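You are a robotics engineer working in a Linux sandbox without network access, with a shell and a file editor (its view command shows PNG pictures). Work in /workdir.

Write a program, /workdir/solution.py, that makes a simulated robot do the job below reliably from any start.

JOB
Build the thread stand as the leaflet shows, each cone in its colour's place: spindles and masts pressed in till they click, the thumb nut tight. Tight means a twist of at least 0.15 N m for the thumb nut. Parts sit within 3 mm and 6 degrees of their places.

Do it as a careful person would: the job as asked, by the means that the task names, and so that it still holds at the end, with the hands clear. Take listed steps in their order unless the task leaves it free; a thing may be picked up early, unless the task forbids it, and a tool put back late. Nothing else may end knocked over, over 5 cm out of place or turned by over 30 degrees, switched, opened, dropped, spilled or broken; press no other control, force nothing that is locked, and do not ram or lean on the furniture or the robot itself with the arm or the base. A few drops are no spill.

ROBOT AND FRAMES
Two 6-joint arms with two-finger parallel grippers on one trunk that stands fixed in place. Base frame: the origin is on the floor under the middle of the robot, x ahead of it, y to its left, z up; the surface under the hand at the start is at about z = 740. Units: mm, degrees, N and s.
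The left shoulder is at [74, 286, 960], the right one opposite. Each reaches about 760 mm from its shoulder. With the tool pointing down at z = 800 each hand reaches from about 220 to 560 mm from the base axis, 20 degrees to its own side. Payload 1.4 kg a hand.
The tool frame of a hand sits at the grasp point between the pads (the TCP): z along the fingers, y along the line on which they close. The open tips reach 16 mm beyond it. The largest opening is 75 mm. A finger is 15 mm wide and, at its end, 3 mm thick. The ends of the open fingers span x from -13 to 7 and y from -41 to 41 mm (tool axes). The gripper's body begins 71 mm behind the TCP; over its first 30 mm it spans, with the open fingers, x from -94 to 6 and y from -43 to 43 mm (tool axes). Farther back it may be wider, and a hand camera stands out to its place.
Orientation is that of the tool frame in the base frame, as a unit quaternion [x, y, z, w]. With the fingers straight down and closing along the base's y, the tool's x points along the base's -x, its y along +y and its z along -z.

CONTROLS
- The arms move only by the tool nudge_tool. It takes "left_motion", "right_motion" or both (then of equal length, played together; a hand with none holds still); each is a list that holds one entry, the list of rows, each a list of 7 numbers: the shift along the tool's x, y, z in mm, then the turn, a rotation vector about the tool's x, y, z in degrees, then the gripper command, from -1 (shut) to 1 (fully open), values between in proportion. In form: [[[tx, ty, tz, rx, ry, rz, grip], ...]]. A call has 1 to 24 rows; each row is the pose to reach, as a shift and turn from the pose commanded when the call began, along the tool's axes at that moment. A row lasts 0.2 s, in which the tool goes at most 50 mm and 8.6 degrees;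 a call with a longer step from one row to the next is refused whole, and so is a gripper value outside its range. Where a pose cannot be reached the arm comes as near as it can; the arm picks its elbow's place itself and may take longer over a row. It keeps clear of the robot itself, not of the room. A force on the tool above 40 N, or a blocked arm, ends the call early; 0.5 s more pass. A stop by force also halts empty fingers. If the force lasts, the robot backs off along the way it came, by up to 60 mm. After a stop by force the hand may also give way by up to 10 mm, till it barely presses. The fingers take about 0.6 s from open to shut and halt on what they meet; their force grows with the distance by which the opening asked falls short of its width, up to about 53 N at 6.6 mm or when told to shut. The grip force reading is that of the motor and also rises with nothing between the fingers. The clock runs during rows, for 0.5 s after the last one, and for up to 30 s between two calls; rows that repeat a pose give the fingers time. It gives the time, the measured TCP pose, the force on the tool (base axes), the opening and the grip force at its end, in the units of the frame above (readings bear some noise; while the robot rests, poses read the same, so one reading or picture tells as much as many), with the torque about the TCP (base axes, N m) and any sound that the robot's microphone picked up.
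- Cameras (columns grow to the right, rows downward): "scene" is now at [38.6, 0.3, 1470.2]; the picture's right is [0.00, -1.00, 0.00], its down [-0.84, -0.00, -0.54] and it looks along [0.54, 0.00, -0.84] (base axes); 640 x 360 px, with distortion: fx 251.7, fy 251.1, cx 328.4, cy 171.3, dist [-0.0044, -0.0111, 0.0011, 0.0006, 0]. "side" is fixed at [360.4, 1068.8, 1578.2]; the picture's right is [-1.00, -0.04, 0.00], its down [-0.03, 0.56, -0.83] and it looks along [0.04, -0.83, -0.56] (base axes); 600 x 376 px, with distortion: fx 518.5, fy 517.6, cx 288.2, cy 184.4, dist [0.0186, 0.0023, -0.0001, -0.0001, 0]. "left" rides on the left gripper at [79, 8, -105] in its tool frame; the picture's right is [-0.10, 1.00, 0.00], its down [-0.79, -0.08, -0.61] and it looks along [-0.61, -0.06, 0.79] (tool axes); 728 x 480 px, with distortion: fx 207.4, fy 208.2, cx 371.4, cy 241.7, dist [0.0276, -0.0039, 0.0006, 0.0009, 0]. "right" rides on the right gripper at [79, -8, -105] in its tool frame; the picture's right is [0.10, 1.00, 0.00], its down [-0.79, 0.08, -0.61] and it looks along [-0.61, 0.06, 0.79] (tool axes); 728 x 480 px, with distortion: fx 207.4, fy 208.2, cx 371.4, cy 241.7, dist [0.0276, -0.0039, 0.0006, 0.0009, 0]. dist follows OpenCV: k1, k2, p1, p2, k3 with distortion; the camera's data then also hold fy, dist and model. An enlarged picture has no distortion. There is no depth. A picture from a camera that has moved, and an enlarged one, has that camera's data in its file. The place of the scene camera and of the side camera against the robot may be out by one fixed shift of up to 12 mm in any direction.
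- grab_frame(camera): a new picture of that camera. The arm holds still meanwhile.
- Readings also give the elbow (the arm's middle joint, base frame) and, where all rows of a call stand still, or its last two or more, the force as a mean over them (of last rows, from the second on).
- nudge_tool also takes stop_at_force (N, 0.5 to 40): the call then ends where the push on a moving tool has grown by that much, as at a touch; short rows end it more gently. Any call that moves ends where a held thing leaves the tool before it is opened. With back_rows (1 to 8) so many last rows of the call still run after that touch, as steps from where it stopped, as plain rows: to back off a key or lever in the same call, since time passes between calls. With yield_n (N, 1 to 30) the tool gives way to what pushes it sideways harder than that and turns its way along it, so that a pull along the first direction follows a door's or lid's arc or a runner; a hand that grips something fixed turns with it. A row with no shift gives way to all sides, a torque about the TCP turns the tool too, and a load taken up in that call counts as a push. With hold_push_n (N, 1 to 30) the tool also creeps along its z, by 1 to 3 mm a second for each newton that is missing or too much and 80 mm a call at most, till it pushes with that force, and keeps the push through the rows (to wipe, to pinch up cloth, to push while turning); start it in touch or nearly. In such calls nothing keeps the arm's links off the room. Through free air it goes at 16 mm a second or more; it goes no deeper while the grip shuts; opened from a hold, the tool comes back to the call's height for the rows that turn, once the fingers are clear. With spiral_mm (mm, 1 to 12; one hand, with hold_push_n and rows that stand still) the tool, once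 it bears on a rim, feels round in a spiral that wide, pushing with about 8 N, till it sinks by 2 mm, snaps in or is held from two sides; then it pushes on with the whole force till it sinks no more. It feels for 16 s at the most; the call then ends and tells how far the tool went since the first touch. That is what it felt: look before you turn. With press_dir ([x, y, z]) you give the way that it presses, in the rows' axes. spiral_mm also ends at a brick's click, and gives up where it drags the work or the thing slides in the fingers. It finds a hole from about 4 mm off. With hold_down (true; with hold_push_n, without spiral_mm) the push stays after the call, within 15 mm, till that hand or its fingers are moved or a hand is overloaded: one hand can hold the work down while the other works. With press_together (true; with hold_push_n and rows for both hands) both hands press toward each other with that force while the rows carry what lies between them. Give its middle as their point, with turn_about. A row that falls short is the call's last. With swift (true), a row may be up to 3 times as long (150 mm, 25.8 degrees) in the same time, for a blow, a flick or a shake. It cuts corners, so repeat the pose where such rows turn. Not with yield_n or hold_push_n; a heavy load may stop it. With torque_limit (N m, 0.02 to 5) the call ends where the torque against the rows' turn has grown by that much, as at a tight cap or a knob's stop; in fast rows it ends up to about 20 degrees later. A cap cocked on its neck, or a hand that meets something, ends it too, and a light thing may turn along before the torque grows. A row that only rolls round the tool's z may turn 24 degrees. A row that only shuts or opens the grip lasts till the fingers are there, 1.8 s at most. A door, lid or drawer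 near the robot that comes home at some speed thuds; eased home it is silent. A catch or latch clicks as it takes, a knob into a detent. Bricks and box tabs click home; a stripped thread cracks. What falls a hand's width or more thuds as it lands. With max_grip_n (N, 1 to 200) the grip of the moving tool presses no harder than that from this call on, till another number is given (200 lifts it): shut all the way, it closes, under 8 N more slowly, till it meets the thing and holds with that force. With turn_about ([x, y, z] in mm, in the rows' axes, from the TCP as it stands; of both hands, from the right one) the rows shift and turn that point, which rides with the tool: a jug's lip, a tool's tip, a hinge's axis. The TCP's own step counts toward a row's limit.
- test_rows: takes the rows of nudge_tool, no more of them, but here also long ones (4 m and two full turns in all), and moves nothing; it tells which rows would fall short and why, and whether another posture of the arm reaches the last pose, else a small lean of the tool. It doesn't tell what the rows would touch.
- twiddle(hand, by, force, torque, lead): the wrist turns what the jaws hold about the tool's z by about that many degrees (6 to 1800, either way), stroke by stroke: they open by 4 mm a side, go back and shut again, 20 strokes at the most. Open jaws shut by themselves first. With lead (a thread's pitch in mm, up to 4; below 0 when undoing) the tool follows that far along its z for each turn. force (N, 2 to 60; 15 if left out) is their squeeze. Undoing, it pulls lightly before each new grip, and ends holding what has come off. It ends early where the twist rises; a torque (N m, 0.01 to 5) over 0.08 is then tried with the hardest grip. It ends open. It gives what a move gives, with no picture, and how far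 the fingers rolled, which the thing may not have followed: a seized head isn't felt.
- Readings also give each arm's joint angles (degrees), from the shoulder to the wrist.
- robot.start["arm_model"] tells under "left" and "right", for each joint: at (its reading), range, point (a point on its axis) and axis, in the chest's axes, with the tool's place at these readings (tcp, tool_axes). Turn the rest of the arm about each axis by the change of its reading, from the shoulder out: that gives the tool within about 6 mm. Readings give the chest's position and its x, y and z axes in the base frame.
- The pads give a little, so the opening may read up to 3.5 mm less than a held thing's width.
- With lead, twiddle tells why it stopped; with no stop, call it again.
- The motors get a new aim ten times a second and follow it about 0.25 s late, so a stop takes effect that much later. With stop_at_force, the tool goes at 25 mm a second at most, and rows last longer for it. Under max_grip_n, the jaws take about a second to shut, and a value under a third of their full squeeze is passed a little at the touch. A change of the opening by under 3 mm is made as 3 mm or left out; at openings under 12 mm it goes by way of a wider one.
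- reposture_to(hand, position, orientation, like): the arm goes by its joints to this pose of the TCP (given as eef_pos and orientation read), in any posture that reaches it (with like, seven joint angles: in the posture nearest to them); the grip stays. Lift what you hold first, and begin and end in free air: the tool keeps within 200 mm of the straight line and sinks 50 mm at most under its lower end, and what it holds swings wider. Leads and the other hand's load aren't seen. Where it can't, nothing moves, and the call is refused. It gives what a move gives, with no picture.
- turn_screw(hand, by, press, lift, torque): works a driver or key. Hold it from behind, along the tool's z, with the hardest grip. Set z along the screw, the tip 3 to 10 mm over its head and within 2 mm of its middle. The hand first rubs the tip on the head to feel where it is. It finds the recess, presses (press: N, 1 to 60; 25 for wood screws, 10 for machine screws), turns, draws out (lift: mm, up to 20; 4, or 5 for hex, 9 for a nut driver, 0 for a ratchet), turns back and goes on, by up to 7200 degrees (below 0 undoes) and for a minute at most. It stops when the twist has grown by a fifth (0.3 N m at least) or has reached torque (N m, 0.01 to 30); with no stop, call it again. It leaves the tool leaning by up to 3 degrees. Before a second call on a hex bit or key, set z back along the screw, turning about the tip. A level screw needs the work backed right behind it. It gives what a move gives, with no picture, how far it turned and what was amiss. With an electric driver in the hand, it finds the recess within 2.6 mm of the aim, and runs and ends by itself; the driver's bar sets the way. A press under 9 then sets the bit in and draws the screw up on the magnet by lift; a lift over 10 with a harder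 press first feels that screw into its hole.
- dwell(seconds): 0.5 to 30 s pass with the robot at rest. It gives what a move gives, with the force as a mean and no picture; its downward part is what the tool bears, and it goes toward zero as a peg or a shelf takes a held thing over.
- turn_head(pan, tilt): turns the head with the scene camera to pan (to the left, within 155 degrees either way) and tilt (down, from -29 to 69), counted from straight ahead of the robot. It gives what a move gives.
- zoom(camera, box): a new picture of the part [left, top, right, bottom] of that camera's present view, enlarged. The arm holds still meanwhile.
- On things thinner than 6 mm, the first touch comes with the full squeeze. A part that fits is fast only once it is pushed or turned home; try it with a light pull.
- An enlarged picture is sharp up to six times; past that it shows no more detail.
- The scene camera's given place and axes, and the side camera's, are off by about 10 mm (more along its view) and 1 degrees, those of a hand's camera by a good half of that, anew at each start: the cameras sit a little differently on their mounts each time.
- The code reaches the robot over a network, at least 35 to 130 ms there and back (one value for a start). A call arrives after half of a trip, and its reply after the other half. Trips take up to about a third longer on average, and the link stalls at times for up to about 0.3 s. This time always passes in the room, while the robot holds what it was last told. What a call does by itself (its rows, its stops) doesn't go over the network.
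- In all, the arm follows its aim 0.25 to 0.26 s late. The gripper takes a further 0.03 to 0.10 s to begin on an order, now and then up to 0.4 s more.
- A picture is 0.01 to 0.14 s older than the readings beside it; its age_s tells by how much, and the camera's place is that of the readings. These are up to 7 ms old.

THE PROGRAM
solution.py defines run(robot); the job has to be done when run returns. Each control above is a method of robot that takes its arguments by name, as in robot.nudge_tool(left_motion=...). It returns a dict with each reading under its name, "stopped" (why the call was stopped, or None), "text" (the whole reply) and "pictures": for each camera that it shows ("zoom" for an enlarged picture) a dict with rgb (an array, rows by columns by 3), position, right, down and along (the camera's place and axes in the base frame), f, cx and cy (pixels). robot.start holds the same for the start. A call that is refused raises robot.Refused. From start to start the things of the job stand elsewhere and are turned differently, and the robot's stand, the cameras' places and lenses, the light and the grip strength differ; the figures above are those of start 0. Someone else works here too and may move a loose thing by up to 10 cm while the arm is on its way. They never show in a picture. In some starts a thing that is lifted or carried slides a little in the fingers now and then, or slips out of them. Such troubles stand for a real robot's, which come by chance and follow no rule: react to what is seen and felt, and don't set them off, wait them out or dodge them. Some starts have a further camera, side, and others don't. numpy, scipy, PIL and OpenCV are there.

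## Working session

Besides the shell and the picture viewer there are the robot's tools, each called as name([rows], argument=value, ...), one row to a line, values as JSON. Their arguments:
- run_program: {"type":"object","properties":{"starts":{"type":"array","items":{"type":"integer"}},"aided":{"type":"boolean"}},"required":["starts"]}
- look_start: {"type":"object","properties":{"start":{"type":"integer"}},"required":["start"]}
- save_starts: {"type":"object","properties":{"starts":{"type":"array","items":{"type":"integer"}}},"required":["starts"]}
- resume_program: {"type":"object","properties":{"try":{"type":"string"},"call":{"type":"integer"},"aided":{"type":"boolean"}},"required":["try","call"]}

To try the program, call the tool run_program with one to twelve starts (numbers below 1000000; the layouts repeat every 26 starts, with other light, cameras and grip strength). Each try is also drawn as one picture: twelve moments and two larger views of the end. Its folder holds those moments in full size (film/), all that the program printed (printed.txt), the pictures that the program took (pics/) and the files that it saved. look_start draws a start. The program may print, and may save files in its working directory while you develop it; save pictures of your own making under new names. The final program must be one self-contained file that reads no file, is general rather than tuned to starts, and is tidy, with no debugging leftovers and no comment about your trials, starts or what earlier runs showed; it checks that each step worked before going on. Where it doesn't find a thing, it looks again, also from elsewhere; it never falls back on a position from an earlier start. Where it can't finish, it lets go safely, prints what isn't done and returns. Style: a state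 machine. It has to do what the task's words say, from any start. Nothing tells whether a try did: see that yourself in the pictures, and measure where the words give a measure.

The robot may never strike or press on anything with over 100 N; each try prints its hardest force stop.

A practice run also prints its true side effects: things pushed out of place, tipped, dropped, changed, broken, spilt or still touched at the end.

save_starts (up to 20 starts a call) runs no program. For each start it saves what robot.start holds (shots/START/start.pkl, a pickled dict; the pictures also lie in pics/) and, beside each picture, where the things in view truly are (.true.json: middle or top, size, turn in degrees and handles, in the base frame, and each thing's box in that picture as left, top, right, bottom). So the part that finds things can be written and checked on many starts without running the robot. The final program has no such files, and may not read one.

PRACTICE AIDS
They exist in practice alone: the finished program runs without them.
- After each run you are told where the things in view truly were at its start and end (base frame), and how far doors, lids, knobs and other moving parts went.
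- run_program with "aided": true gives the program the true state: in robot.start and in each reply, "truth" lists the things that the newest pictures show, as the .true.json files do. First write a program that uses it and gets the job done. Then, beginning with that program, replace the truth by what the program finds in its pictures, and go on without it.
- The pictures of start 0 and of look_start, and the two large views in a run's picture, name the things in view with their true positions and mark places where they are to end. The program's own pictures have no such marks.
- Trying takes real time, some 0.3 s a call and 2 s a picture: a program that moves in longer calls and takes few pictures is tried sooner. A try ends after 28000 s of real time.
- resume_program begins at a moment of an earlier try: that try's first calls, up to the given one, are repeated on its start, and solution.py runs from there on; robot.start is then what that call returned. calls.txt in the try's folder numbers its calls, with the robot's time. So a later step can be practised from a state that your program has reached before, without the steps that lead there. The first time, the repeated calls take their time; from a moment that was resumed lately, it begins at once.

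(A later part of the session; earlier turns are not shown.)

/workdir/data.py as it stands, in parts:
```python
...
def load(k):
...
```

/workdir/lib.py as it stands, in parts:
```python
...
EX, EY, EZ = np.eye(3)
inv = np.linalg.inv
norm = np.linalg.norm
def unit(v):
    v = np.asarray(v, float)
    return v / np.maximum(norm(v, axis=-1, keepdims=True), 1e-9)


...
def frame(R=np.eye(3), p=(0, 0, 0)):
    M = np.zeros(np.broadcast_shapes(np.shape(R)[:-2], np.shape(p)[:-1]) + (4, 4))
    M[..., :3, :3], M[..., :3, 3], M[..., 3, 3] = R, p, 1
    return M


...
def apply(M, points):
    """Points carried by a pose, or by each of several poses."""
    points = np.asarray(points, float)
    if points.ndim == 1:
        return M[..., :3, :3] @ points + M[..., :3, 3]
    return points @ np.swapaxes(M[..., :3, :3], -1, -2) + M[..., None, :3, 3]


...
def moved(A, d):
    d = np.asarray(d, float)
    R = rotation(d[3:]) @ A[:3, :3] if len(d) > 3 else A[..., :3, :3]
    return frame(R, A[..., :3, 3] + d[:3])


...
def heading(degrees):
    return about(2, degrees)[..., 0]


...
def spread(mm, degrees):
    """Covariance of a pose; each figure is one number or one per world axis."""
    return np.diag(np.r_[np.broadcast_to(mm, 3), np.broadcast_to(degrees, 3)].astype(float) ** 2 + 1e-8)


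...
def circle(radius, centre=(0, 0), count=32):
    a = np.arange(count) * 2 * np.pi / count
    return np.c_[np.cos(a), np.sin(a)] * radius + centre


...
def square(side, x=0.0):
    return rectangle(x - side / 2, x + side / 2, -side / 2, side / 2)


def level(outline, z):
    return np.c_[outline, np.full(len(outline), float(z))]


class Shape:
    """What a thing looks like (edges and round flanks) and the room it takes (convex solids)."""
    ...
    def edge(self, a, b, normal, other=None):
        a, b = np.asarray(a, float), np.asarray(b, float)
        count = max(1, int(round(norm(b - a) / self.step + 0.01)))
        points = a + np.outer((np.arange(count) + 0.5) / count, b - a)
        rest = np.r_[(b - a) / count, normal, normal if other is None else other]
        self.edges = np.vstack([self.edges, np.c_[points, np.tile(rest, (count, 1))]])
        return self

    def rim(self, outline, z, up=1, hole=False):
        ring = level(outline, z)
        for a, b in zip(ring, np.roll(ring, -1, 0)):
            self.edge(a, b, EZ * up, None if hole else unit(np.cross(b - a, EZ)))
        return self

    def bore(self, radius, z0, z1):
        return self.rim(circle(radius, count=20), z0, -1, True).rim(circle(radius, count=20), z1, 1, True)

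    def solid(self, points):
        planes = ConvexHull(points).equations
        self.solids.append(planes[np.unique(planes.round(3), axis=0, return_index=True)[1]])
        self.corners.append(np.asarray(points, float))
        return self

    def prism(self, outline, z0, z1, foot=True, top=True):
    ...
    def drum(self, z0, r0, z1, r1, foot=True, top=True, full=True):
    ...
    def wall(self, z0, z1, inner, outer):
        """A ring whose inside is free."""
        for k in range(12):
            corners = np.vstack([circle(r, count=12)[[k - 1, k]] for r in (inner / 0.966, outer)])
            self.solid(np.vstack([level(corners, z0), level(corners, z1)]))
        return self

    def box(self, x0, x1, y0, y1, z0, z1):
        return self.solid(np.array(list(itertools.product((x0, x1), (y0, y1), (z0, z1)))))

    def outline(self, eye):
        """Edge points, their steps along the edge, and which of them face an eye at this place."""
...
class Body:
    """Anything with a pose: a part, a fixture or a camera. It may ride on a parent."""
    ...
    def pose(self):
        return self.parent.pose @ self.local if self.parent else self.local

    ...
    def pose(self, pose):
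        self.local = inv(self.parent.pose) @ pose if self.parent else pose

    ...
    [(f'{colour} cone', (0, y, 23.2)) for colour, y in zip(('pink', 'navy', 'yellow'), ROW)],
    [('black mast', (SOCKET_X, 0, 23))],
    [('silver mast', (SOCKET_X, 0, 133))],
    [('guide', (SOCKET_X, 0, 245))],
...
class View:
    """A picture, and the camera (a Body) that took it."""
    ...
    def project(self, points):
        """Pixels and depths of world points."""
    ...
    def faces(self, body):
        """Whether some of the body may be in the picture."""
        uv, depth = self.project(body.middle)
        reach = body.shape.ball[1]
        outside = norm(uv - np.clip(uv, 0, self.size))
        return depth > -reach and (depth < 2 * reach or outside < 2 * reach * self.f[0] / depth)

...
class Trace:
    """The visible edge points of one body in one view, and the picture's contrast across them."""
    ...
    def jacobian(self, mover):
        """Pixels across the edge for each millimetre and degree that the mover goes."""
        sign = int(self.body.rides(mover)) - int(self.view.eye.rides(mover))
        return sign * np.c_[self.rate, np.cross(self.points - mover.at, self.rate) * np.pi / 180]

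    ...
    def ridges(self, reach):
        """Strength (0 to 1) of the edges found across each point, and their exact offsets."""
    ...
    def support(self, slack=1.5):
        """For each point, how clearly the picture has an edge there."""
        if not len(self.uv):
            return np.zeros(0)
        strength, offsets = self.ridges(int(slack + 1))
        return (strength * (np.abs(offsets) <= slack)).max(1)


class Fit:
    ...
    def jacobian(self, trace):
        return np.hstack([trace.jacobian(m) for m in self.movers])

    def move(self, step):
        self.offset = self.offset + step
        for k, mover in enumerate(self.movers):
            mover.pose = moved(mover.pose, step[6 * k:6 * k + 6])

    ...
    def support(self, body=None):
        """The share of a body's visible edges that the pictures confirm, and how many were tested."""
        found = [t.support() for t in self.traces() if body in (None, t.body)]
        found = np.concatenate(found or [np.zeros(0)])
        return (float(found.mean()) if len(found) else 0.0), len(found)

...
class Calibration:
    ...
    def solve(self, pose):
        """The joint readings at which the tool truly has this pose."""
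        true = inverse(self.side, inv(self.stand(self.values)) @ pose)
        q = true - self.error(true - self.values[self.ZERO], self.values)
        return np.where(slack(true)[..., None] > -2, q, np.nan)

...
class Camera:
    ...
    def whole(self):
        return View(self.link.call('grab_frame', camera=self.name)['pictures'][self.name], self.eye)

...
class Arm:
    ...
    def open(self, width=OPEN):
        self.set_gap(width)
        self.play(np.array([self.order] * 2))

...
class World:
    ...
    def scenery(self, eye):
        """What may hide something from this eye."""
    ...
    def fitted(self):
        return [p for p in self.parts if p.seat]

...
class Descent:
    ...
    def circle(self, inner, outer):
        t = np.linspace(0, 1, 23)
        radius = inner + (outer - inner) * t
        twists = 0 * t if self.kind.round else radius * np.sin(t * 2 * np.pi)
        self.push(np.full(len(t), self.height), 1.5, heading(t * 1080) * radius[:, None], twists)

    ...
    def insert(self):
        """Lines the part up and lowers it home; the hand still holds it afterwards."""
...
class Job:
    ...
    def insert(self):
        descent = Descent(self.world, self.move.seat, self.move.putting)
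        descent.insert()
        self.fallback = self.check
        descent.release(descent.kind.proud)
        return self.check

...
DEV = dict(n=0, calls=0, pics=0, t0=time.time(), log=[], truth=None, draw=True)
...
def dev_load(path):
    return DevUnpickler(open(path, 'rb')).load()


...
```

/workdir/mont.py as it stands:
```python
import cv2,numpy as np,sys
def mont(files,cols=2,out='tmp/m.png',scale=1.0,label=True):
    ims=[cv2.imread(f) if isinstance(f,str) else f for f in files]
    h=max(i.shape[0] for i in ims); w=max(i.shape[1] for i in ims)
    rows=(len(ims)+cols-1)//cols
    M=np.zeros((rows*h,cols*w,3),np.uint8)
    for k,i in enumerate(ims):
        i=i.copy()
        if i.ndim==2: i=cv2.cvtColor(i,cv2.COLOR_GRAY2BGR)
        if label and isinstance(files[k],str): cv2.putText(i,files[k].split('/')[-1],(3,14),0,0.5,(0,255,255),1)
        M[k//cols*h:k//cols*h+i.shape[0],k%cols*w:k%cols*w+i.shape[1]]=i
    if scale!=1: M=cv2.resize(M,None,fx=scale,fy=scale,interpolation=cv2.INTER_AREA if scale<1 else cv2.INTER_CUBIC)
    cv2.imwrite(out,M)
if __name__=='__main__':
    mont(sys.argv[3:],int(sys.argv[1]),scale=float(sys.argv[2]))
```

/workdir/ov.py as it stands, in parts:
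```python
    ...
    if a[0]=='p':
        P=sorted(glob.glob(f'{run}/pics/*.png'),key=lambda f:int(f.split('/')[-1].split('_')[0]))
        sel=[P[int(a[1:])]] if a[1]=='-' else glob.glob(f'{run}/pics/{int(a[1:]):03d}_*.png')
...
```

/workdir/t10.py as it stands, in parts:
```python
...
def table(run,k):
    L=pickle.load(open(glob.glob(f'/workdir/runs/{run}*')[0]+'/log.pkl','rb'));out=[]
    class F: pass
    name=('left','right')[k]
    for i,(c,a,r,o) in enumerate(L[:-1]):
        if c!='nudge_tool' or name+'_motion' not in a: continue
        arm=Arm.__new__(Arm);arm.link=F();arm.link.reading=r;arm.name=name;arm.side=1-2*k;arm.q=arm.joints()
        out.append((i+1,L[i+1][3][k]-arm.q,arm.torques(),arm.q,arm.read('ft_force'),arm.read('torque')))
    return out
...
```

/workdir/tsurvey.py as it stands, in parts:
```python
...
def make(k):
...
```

```bash
cd /workdir; cat > replay.py <<'E'
import json,glob,pickle,os,sys
from lib import *
import lib
from mont import mont
DEV['draw']=False
lib.say=lambda *a:None
def loadpic(f):
    d=json.load(open(f.replace('.png','.json')));d['rgb']=cv2.imread(f)[:,:,::-1].copy();return d
class Run:
    def __init__(s,p):
        s.dir=glob.glob(f'/workdir/runs/{p}')[0] if glob.glob(f'/workdir/runs/{p}') else glob.glob(f'/workdir/runs/{p}*')[0]
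        s.log=pickle.load(open(s.dir+'/log.pkl','rb'))
        P=sorted(glob.glob(s.dir+'/pics/*.png'),key=lambda f:int(f.split('/')[-1].split('_')[0]))
        P=[f for f in P if not f.split('/')[-1].startswith('000')]
        calls=[k+1 for k,l in enumerate(s.log) if l[0] in('zoom','grab_frame')]
        s.pics=dict(zip(calls,P));s.ok=len(calls)==len(P)
        s.cks=sorted((int(os.path.basename(f).split('_')[0]),os.path.basename(f).split('_',1)[1][:-4],f) for f in glob.glob(s.dir+'/ck/*.pkl'))
    def job(s,call,name=None):
        return dev_load(next(f for c,n,f in s.cks if c==call and name in(None,n)))[0]
    def view(s,call,job):
        cam=s.log[call-1][1]['camera'];w=job.world
        return View(loadpic(s.pics[call]),w.head.eye if cam=='scene' else next(a.eye for a in w.arms if a.name==cam))
def draw(view,bodies,scenery=(),sc=1,flip=True):
    im=cv2.resize(view.rgb[:,:,::-1],None,fx=sc,fy=sc,interpolation=cv2.INTER_CUBIC)
    for b in bodies:
        t=Trace(view,b,[*bodies,*scenery],5/sc)
        for uv,s in zip(t.uv,t.support()):
            u,v=np.rint((uv+.5)*sc-.5).astype(int);im[v,u]=(0,255,0) if s>.4 else (0,0,255)
    return im[::-1,::-1].copy() if flip else im
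def checks(r):
    """(job, view) for each look after a release"""
    for (c0,n0,_),(c,n,f) in zip(r.cks,r.cks[1:]):
        if n0=='check' and c in r.pics:
            j=dev_load(f)[0];yield c,j,r.view(c,j)
E
cat > refit.py <<'E'
from replay import *
def fitdims(obs,make,D,sd,gates=(4,3,2,2,1.5,1.5,1,1)):
    keys=list(sd);x0=np.array([D[k] for k in keys]);x=x0.copy();P=np.diag(1/np.array([sd[k] for k in keys])**2)
    off=[np.zeros(6) for _ in obs]
    mk=lambda x:make(type('d',(),{**D,**dict(zip(keys,x))}))
    for gate in gates:
        S=mk(x);alts=[]
        for k in range(len(x)):
            for e in(.01,-.01):
                s2=mk(x+e*np.eye(len(x))[k])
                if len(s2.outline(np.array([100.,0,50]))[0])==len(S.outline(np.array([100.,0,50]))[0]): break
            alts.append((s2,e))
        A=P.copy();b=P@(x0-x);back=[];sup=[]
        for i,(v,body,scen,cov) in enumerate(obs):
            body.shape=S;t=Trace(v,body,scen,4)
            if len(t.uv)<30: back.append(None);continue
            eye=apply(inv(body.pose),v.eye.at)
            Jd=np.stack([((v.project(apply(body.pose,s2.outline(eye)[0][t.index]))[0]-t.uv)*t.across).sum(1)/e for s2,e in alts],1)
            Jp=t.jacobian(body);st,of=t.ridges(int(2*gate+2));W=st*np.exp(-.5*(of/gate)**2);k=W.argmax(1);r=np.arange(len(k));w=W[r,k]/4;y=of[r,k]
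            Hp=inv(cov)+Jp.T@(Jp*w[:,None]);C=Jp.T@(Jd*w[:,None]);g=Jp.T@(w*y)-inv(cov)@off[i]
            A+=Jd.T@(Jd*w[:,None])-C.T@np.linalg.solve(Hp,C);b+=Jd.T@(w*y)-C.T@np.linalg.solve(Hp,g);back.append((Hp,C,g));sup.append(t.support().mean())
        dx=np.linalg.solve(A,b);x=x+dx
        for i,bk in enumerate(back):
            if bk: d=np.linalg.solve(bk[0],bk[2]-bk[1]@dx);off[i]=off[i]+d;obs[i][1].pose=moved(obs[i][1].pose,d)
    print('support',round(np.mean(sup),3),len(sup),' '.join(f'{k}={v:.2f}±{s:.2f}' for k,v,s in zip(keys,x,np.sqrt(np.diag(inv(A))))))
    return off
def gather(kind,runs,cov,only_move=False,steps=99):
    obs=[]
    for p in runs:
        r=Run(p)
        for c,j,v in checks(r):
            w=j.world
            for part in w.fitted():
                if part.kind==kind and (part is j.move.part or not only_move) and j.move.seat.step-part.seat.step<=steps:
                    b=Body(kind,frame(part.pose[:3,:3] if kind in('guide','holder') else part.seat.pose[:3,:3],part.seat.at))
                    if v.faces(b): obs.append((v,b,[x for x in w.scenery(v.eye) if x is not part],cov))
    return obs
E
cat > tmp/d1.py <<'E'
import sys;sys.path.insert(0,'/workdir')
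from refit import *
def dish(d):
    s=Shape().drum(0,d.r0,d.z1,d.r1,top=False,full=False).drum(d.z1,d.r1,d.h,d.r2,foot=False,full=False).wall(3,11,26,28)
    s.rim(circle(d.r1),d.z1,-1)
    s.rim(circle(d.ri),d.h,hole=True).rim(circle(d.rf),d.zf,hole=True).rim(circle(d.hole),d.zh,hole=True)
    return s.solid(np.vstack([level(circle(26,count=16),z) for z in(0.5,2)]))
obs=gather('dish',['026_start0','026_start28'],spread((.5,.5,.4),(.5,.5,.01)),steps=1)
D=dict(r0=26.,z1=2.,r1=28.3,h=11.,r2=28.3,ri=26.,rf=25.,zf=3.,hole=7.5,zh=3.)
off=fitdims(obs,dish,D,{k:1.5 for k in D},(6,5,4,3,3,2,2,1.5,1.5,1,1))
print(np.array(off).mean(0),np.array(off).std(0))
big=sorted(obs,key=lambda o:norm(o[0].eye.at-o[1].at)/o[0].f[0])
mont([draw(o[0],[o[1]],o[2]) for o in big[:4]],2,scale=1)
E
python3 tmp/d1.py
```

```text
support 0.764 29 r0=28.95±0.05 z1=0.15±0.03 r1=29.16±0.03 h=9.35±0.03 r2=29.29±0.03 ri=27.09±0.03 rf=26.15±0.06 zf=2.35±0.05 hole=7.52±0.07 zh=2.29±0.06
[ 0.48  0.18  0.85 -0.08  0.18  0.  ] [0.45 0.7  0.4  0.25 0.15 0.  ]
```

View /workdir/tmp/m.png

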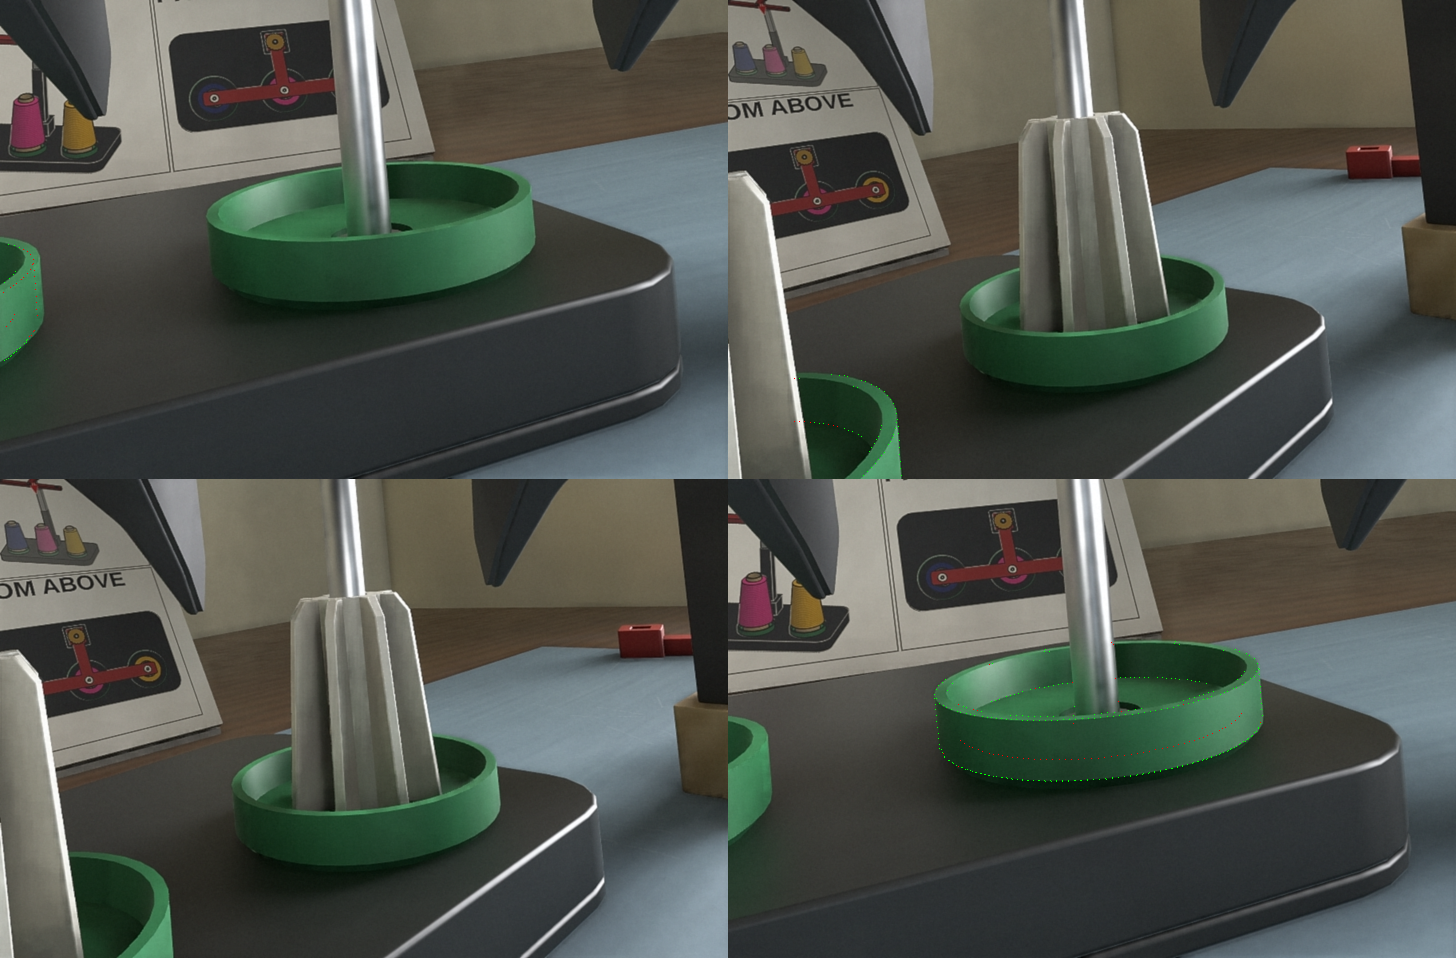

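```bash
cd /workdir; cat >> refit.py <<'E'
def held(kind,runs,cov=spread(4,2)):
    obs=[]
    for p in runs:
        r=Run(p)
        for (c0,n0,_),(c,n,f) in zip(r.cks,r.cks[1:]):
            if n0=='carry' and n=='insert' and c in r.pics:
                j=dev_load(f)[0];part=j.move.part;v=r.view(c,j)
                if part.kind==kind: obs.append((v,Body(kind,part.pose),[x for x in j.world.scenery(v.eye) if x is not part],cov))
    return obs
def show(obs,n=4,cols=2,scale=1):
    big=sorted(obs,key=lambda o:-len(Trace(o[0],o[1],o[2]).uv))
    mont([draw(o[0],[o[1]],o[2]) for o in big[:n]],cols,scale=scale)
RUNS=['026_start0','026_start28']
E
cat > tmp/d1.py <<'E'
import sys;sys.path.insert(0,'/workdir')
from refit import *
def dish(d):
    s=Shape().drum(0,d.r0,d.z1,d.r1,top=False,full=False).drum(d.z1,d.r1,d.h,d.r1,full=False).wall(2,d.h,d.ri,d.r1)
    s.rim(circle(d.ri),d.h,hole=True).rim(circle(d.hole),d.zh,hole=True)
    return s.solid(np.vstack([level(circle(26,count=16),z) for z in(0,d.zh)]))
A=gather('dish',RUNS,spread((.5,.5,.4),(.5,.5,.01)),steps=1);B=held('dish',RUNS)
for o in B: o[1].pose=moved(o[1].pose,unit(o[0].eye.at-o[1].at)*3)
D=dict(r0=26.5,z1=1.7,r1=29.1,h=11.,ri=27.,hole=7.5,zh=3.)
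off=fitdims(A+B,dish,D,{k:.7 if k!='h' else .02 for k in D},(4,3,3,2,2,1.5,1.5,1,1))
print(np.array(off[:len(A)]).mean(0),np.array(off[:len(A)]).std(0))
for o in B: print(apply(inv(o[0].eye.pose),o[1].at))
show(B,2)
def cone(d):
    shape = Shape().drum(0, d.r0, d.z0, d.r0b, top=False).drum(d.z1, d.r1, d.z2, d.r2)
    return shape.drum(d.z2+2, d.r3, d.h, d.r4, False).rim(circle(d.ri), d.h, hole=True)
A=gather('cone',RUNS,spread((1,1,.4),(1,1,.01)),steps=1);B=held('cone',RUNS)
D=dict(r0=20.3,z0=8.,r0b=19.7,z1=10.,r1=27.,z2=96.,r2=19.6,r3=12.2,h=105.,r4=11.7,ri=10.3)
off=fitdims(A+B,cone,D,{k:1. if k not in('z0',) else .02 for k in D},(6,5,4,3,3,2,2,1.5,1.5,1,1))
print(np.array(off[:len(A)]).mean(0),np.array(off[:len(A)]).std(0))
os.rename('tmp/m.png','tmp/m1.png');show(A,2);os.rename('tmp/m.png','tmp/m2.png')
cv2.imwrite('tmp/m.png',np.vstack([cv2.imread('tmp/m1.png'),cv2.imread('tmp/m2.png')]))
E
python3 tmp/d1.py
```

```text
support 0.836 48 r0=27.12±0.04 z1=1.92±0.02 r1=29.09±0.02 h=11.01±0.02 ri=26.97±0.02 hole=7.49±0.05 zh=3.99±0.03
[-0.04  0.38 -0.24 -0.08  0.04 -0.  ] [0.36 0.59 0.19 0.14 0.13 0.  ]
[  0.93 -18.84 131.63]
[  0.88 -18.85 131.73]
[  0.91 -18.85 131.69]
[  1.26 -22.35 131.78]
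[  1.17 -21.47 131.72]
[  1.15 -20.6  131.95]
[  1.16 -22.55 134.52]
[  1.34 -19.25 135.69]
[  1.32 -19.25 135.92]
[  1.63 -19.29 137.77]
[  1.61 -19.25 137.86]
[  1.58 -19.24 137.98]
[  1.46 -19.82 136.78]
[  1.24 -20.07 133.73]
[ -0.01 -11.57 131.79]
[ -0.42 -15.78 128.31]
[ -0.42 -13.66 127.68]
[ -0.3  -13.9  128.31]
[ -1.18 -17.96 132.85]
support 0.789 27 r0=19.92±0.14 z0=8.00±0.02 r0b=19.62±0.86 z1=9.12±0.13 r1=27.77±0.05 z2=96.56±0.10 r2=19.60±0.05 r3=12.45±0.09 h=105.56±0.09 r4=11.93±0.06 ri=10.28±0.07
[ 0.32 -0.66  0.03 -0.01 -0.09 -0.  ] [0.81 0.75 0.24 0.35 0.33 0.  ]
```

View /workdir/tmp/m.png

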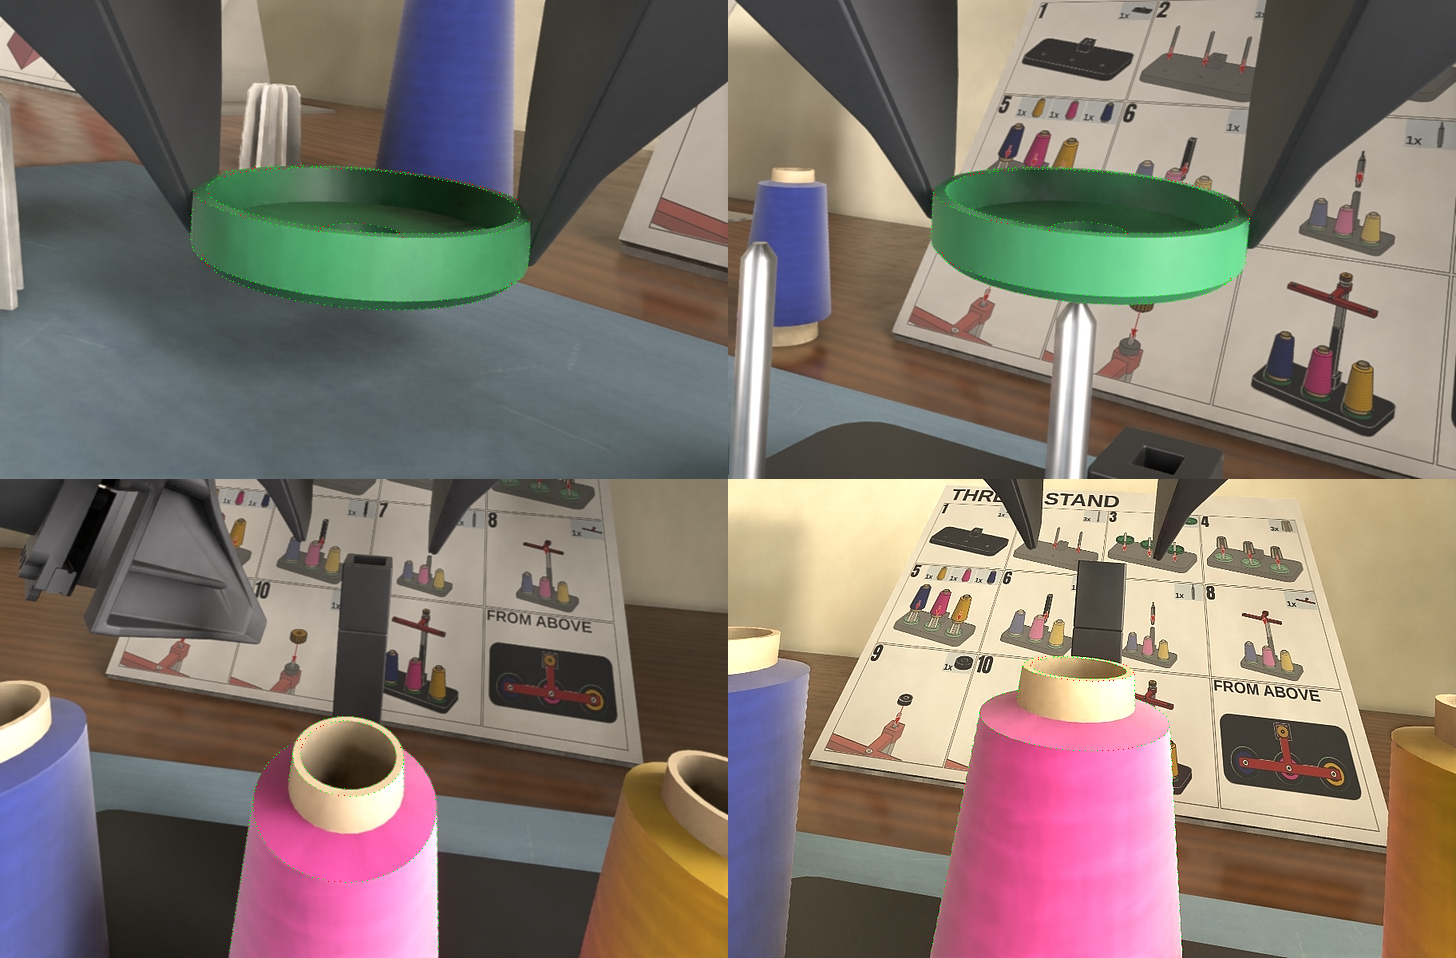

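```bash
cd /workdir; cat > tmp/d2.py <<'E'
import sys;sys.path.insert(0,'/workdir')
from refit import *
def go(kind,make,D,cov,fixed=(),steps=1,sd=.7,n=2):
    A=gather(kind,RUNS,cov,steps=steps);B=held(kind,RUNS)
    print(kind,len(A),len(B))
    off=fitdims(A+B,make,D,{k:sd if k not in fixed else .02 for k in D},(4,3,3,2,2,1.5,1.5,1,1))
    if A: print('   ',np.array(off[:len(A)]).mean(0),np.array(off[:len(A)]).std(0))
    big=lambda O:sorted(O,key=lambda o:-len(Trace(o[0],o[1],o[2]).uv))[:1]
    return [draw(o[0],[o[1]],o[2]) for o in big(A)+big(B)]
def holder(d):
    shape = Shape().drum(0, d.core, 45, d.core, False, False).bore(d.bore, 0, d.h)
    profile = np.array([[d.r0, 0], [d.r1, d.z1], [d.r2, d.h]])
    for k in range(8):
        out, side = heading(45 * k), heading(45 * k + 90)
        ridge = np.outer(profile[:, 0], out) + np.outer(profile[:, 1], EZ)
        for way in (-side, side):
            shape.edge(out * 8 + way * d.t, ridge[0] + way * d.t, way)
            shape.edge(ridge[0] + way * d.t, ridge[1] + way * d.t, way, out)
            shape.edge(ridge[1] + way * d.t, ridge[2] + way * d.t, way, unit(out + EZ))
        if k < 4:
            shape.solid(np.vstack([r + way * d.t for r in (ridge, ridge * (-1, -1, 1)) for way in (-side, side)]))
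    return shape
I=go('holder',holder,dict(core=7.5,bore=4.45,h=45.,r0=17.2,r1=13.6,z1=40.,r2=9.5,t=1.2),spread((.4,.4,1),(.5,.5,3)),fixed=['h'])
I+=go('spindle',lambda d:Shape().drum(0, d.r0, d.z0, d.r, top=False).drum(d.z0, d.r, d.c0, d.r, False, False).drum(d.c0, d.rc, d.c1, d.rc).drum(d.c1, d.r, d.t, d.r, False, False).drum(d.t, d.r, d.h, d.rt, False),
 dict(r0=1.9,z0=3.,r=3.9,c0=14.,c1=17.,rc=6.8,t=95.,h=99.,rt=1.7),spread((.3,.3,.5),(.3,.3,.01)),fixed=['h'])
I+=go('black mast',lambda d:Shape().prism(square(d.a), 0, d.z, top=False).prism(square(d.b), d.z, d.h).rim(square(d.c), d.h, hole=True),dict(a=12.,z=22.5,b=18.,h=132.,c=12.6),spread((.5,.5,.5),(.7,.7,3)),fixed=['h'],steps=3)
I+=go('silver mast',lambda d:Shape().prism(square(d.a), 0, d.z, top=False).prism(square(d.b), d.z, d.z2).prism(square(d.c), d.z2, d.z3, False, False).box(-4, 4, -4, 4, 123, 128).drum(128, d.r, d.z4, d.r, False, False).drum(d.z4, d.r, d.h, d.rt, False),
 dict(a=12.,z=22.5,b=16.,z2=111.7,c=10.,z3=123.,r=2.9,z4=147.,h=148.,rt=2.),spread((1,1,.5),(.7,.7,3)),fixed=['h','z3'],steps=3)
mont(I,2,scale=1)
E
python3 tmp/d2.py
```

```text
holder 35 6
support 0.837 24 core=7.91±0.17 bore=4.51±0.10 h=45.00±0.02 r0=17.18±0.03 r1=13.69±0.03 z1=41.09±0.11 r2=10.85±0.07 t=1.21±0.01
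    [-0.04  0.04  0.1  -0.   -0.    0.11] [0.15 0.24 0.51 0.1  0.1  0.67]
spindle 49 6
support 0.8 41 r0=2.02±0.24 z0=3.03±0.43 r=3.96±0.01 c0=13.84±0.11 c1=16.95±0.09 rc=6.77±0.04 t=95.09±0.28 h=99.00±0.02 rt=1.52±0.16
    [ 0.09  0.18  0.01 -0.08  0.06  0.  ] [0.27 0.32 0.17 0.15 0.11 0.  ]
black mast 8 2
support 0.919 9 a=11.86±0.20 z=22.23±0.40 b=17.58±0.08 h=132.00±0.02 c=12.86±0.50
    [ 0.01  0.02  0.01 -0.04  0.1   0.09] [0.07 0.16 0.1  0.2  0.18 1.08]
silver mast 11 2
support 0.816 8 a=11.93±0.24 z=22.27±0.24 b=15.54±0.09 z2=111.86±0.35 c=9.91±0.28 z3=123.00±0.02 r=2.64±0.09 z4=147.02±0.69 h=148.00±0.02 rt=2.38±0.21
    [ 0.   -0.01 -0.    0.05  0.05 -0.63] [0.23 0.14 0.06 0.14 0.19 0.93]
```

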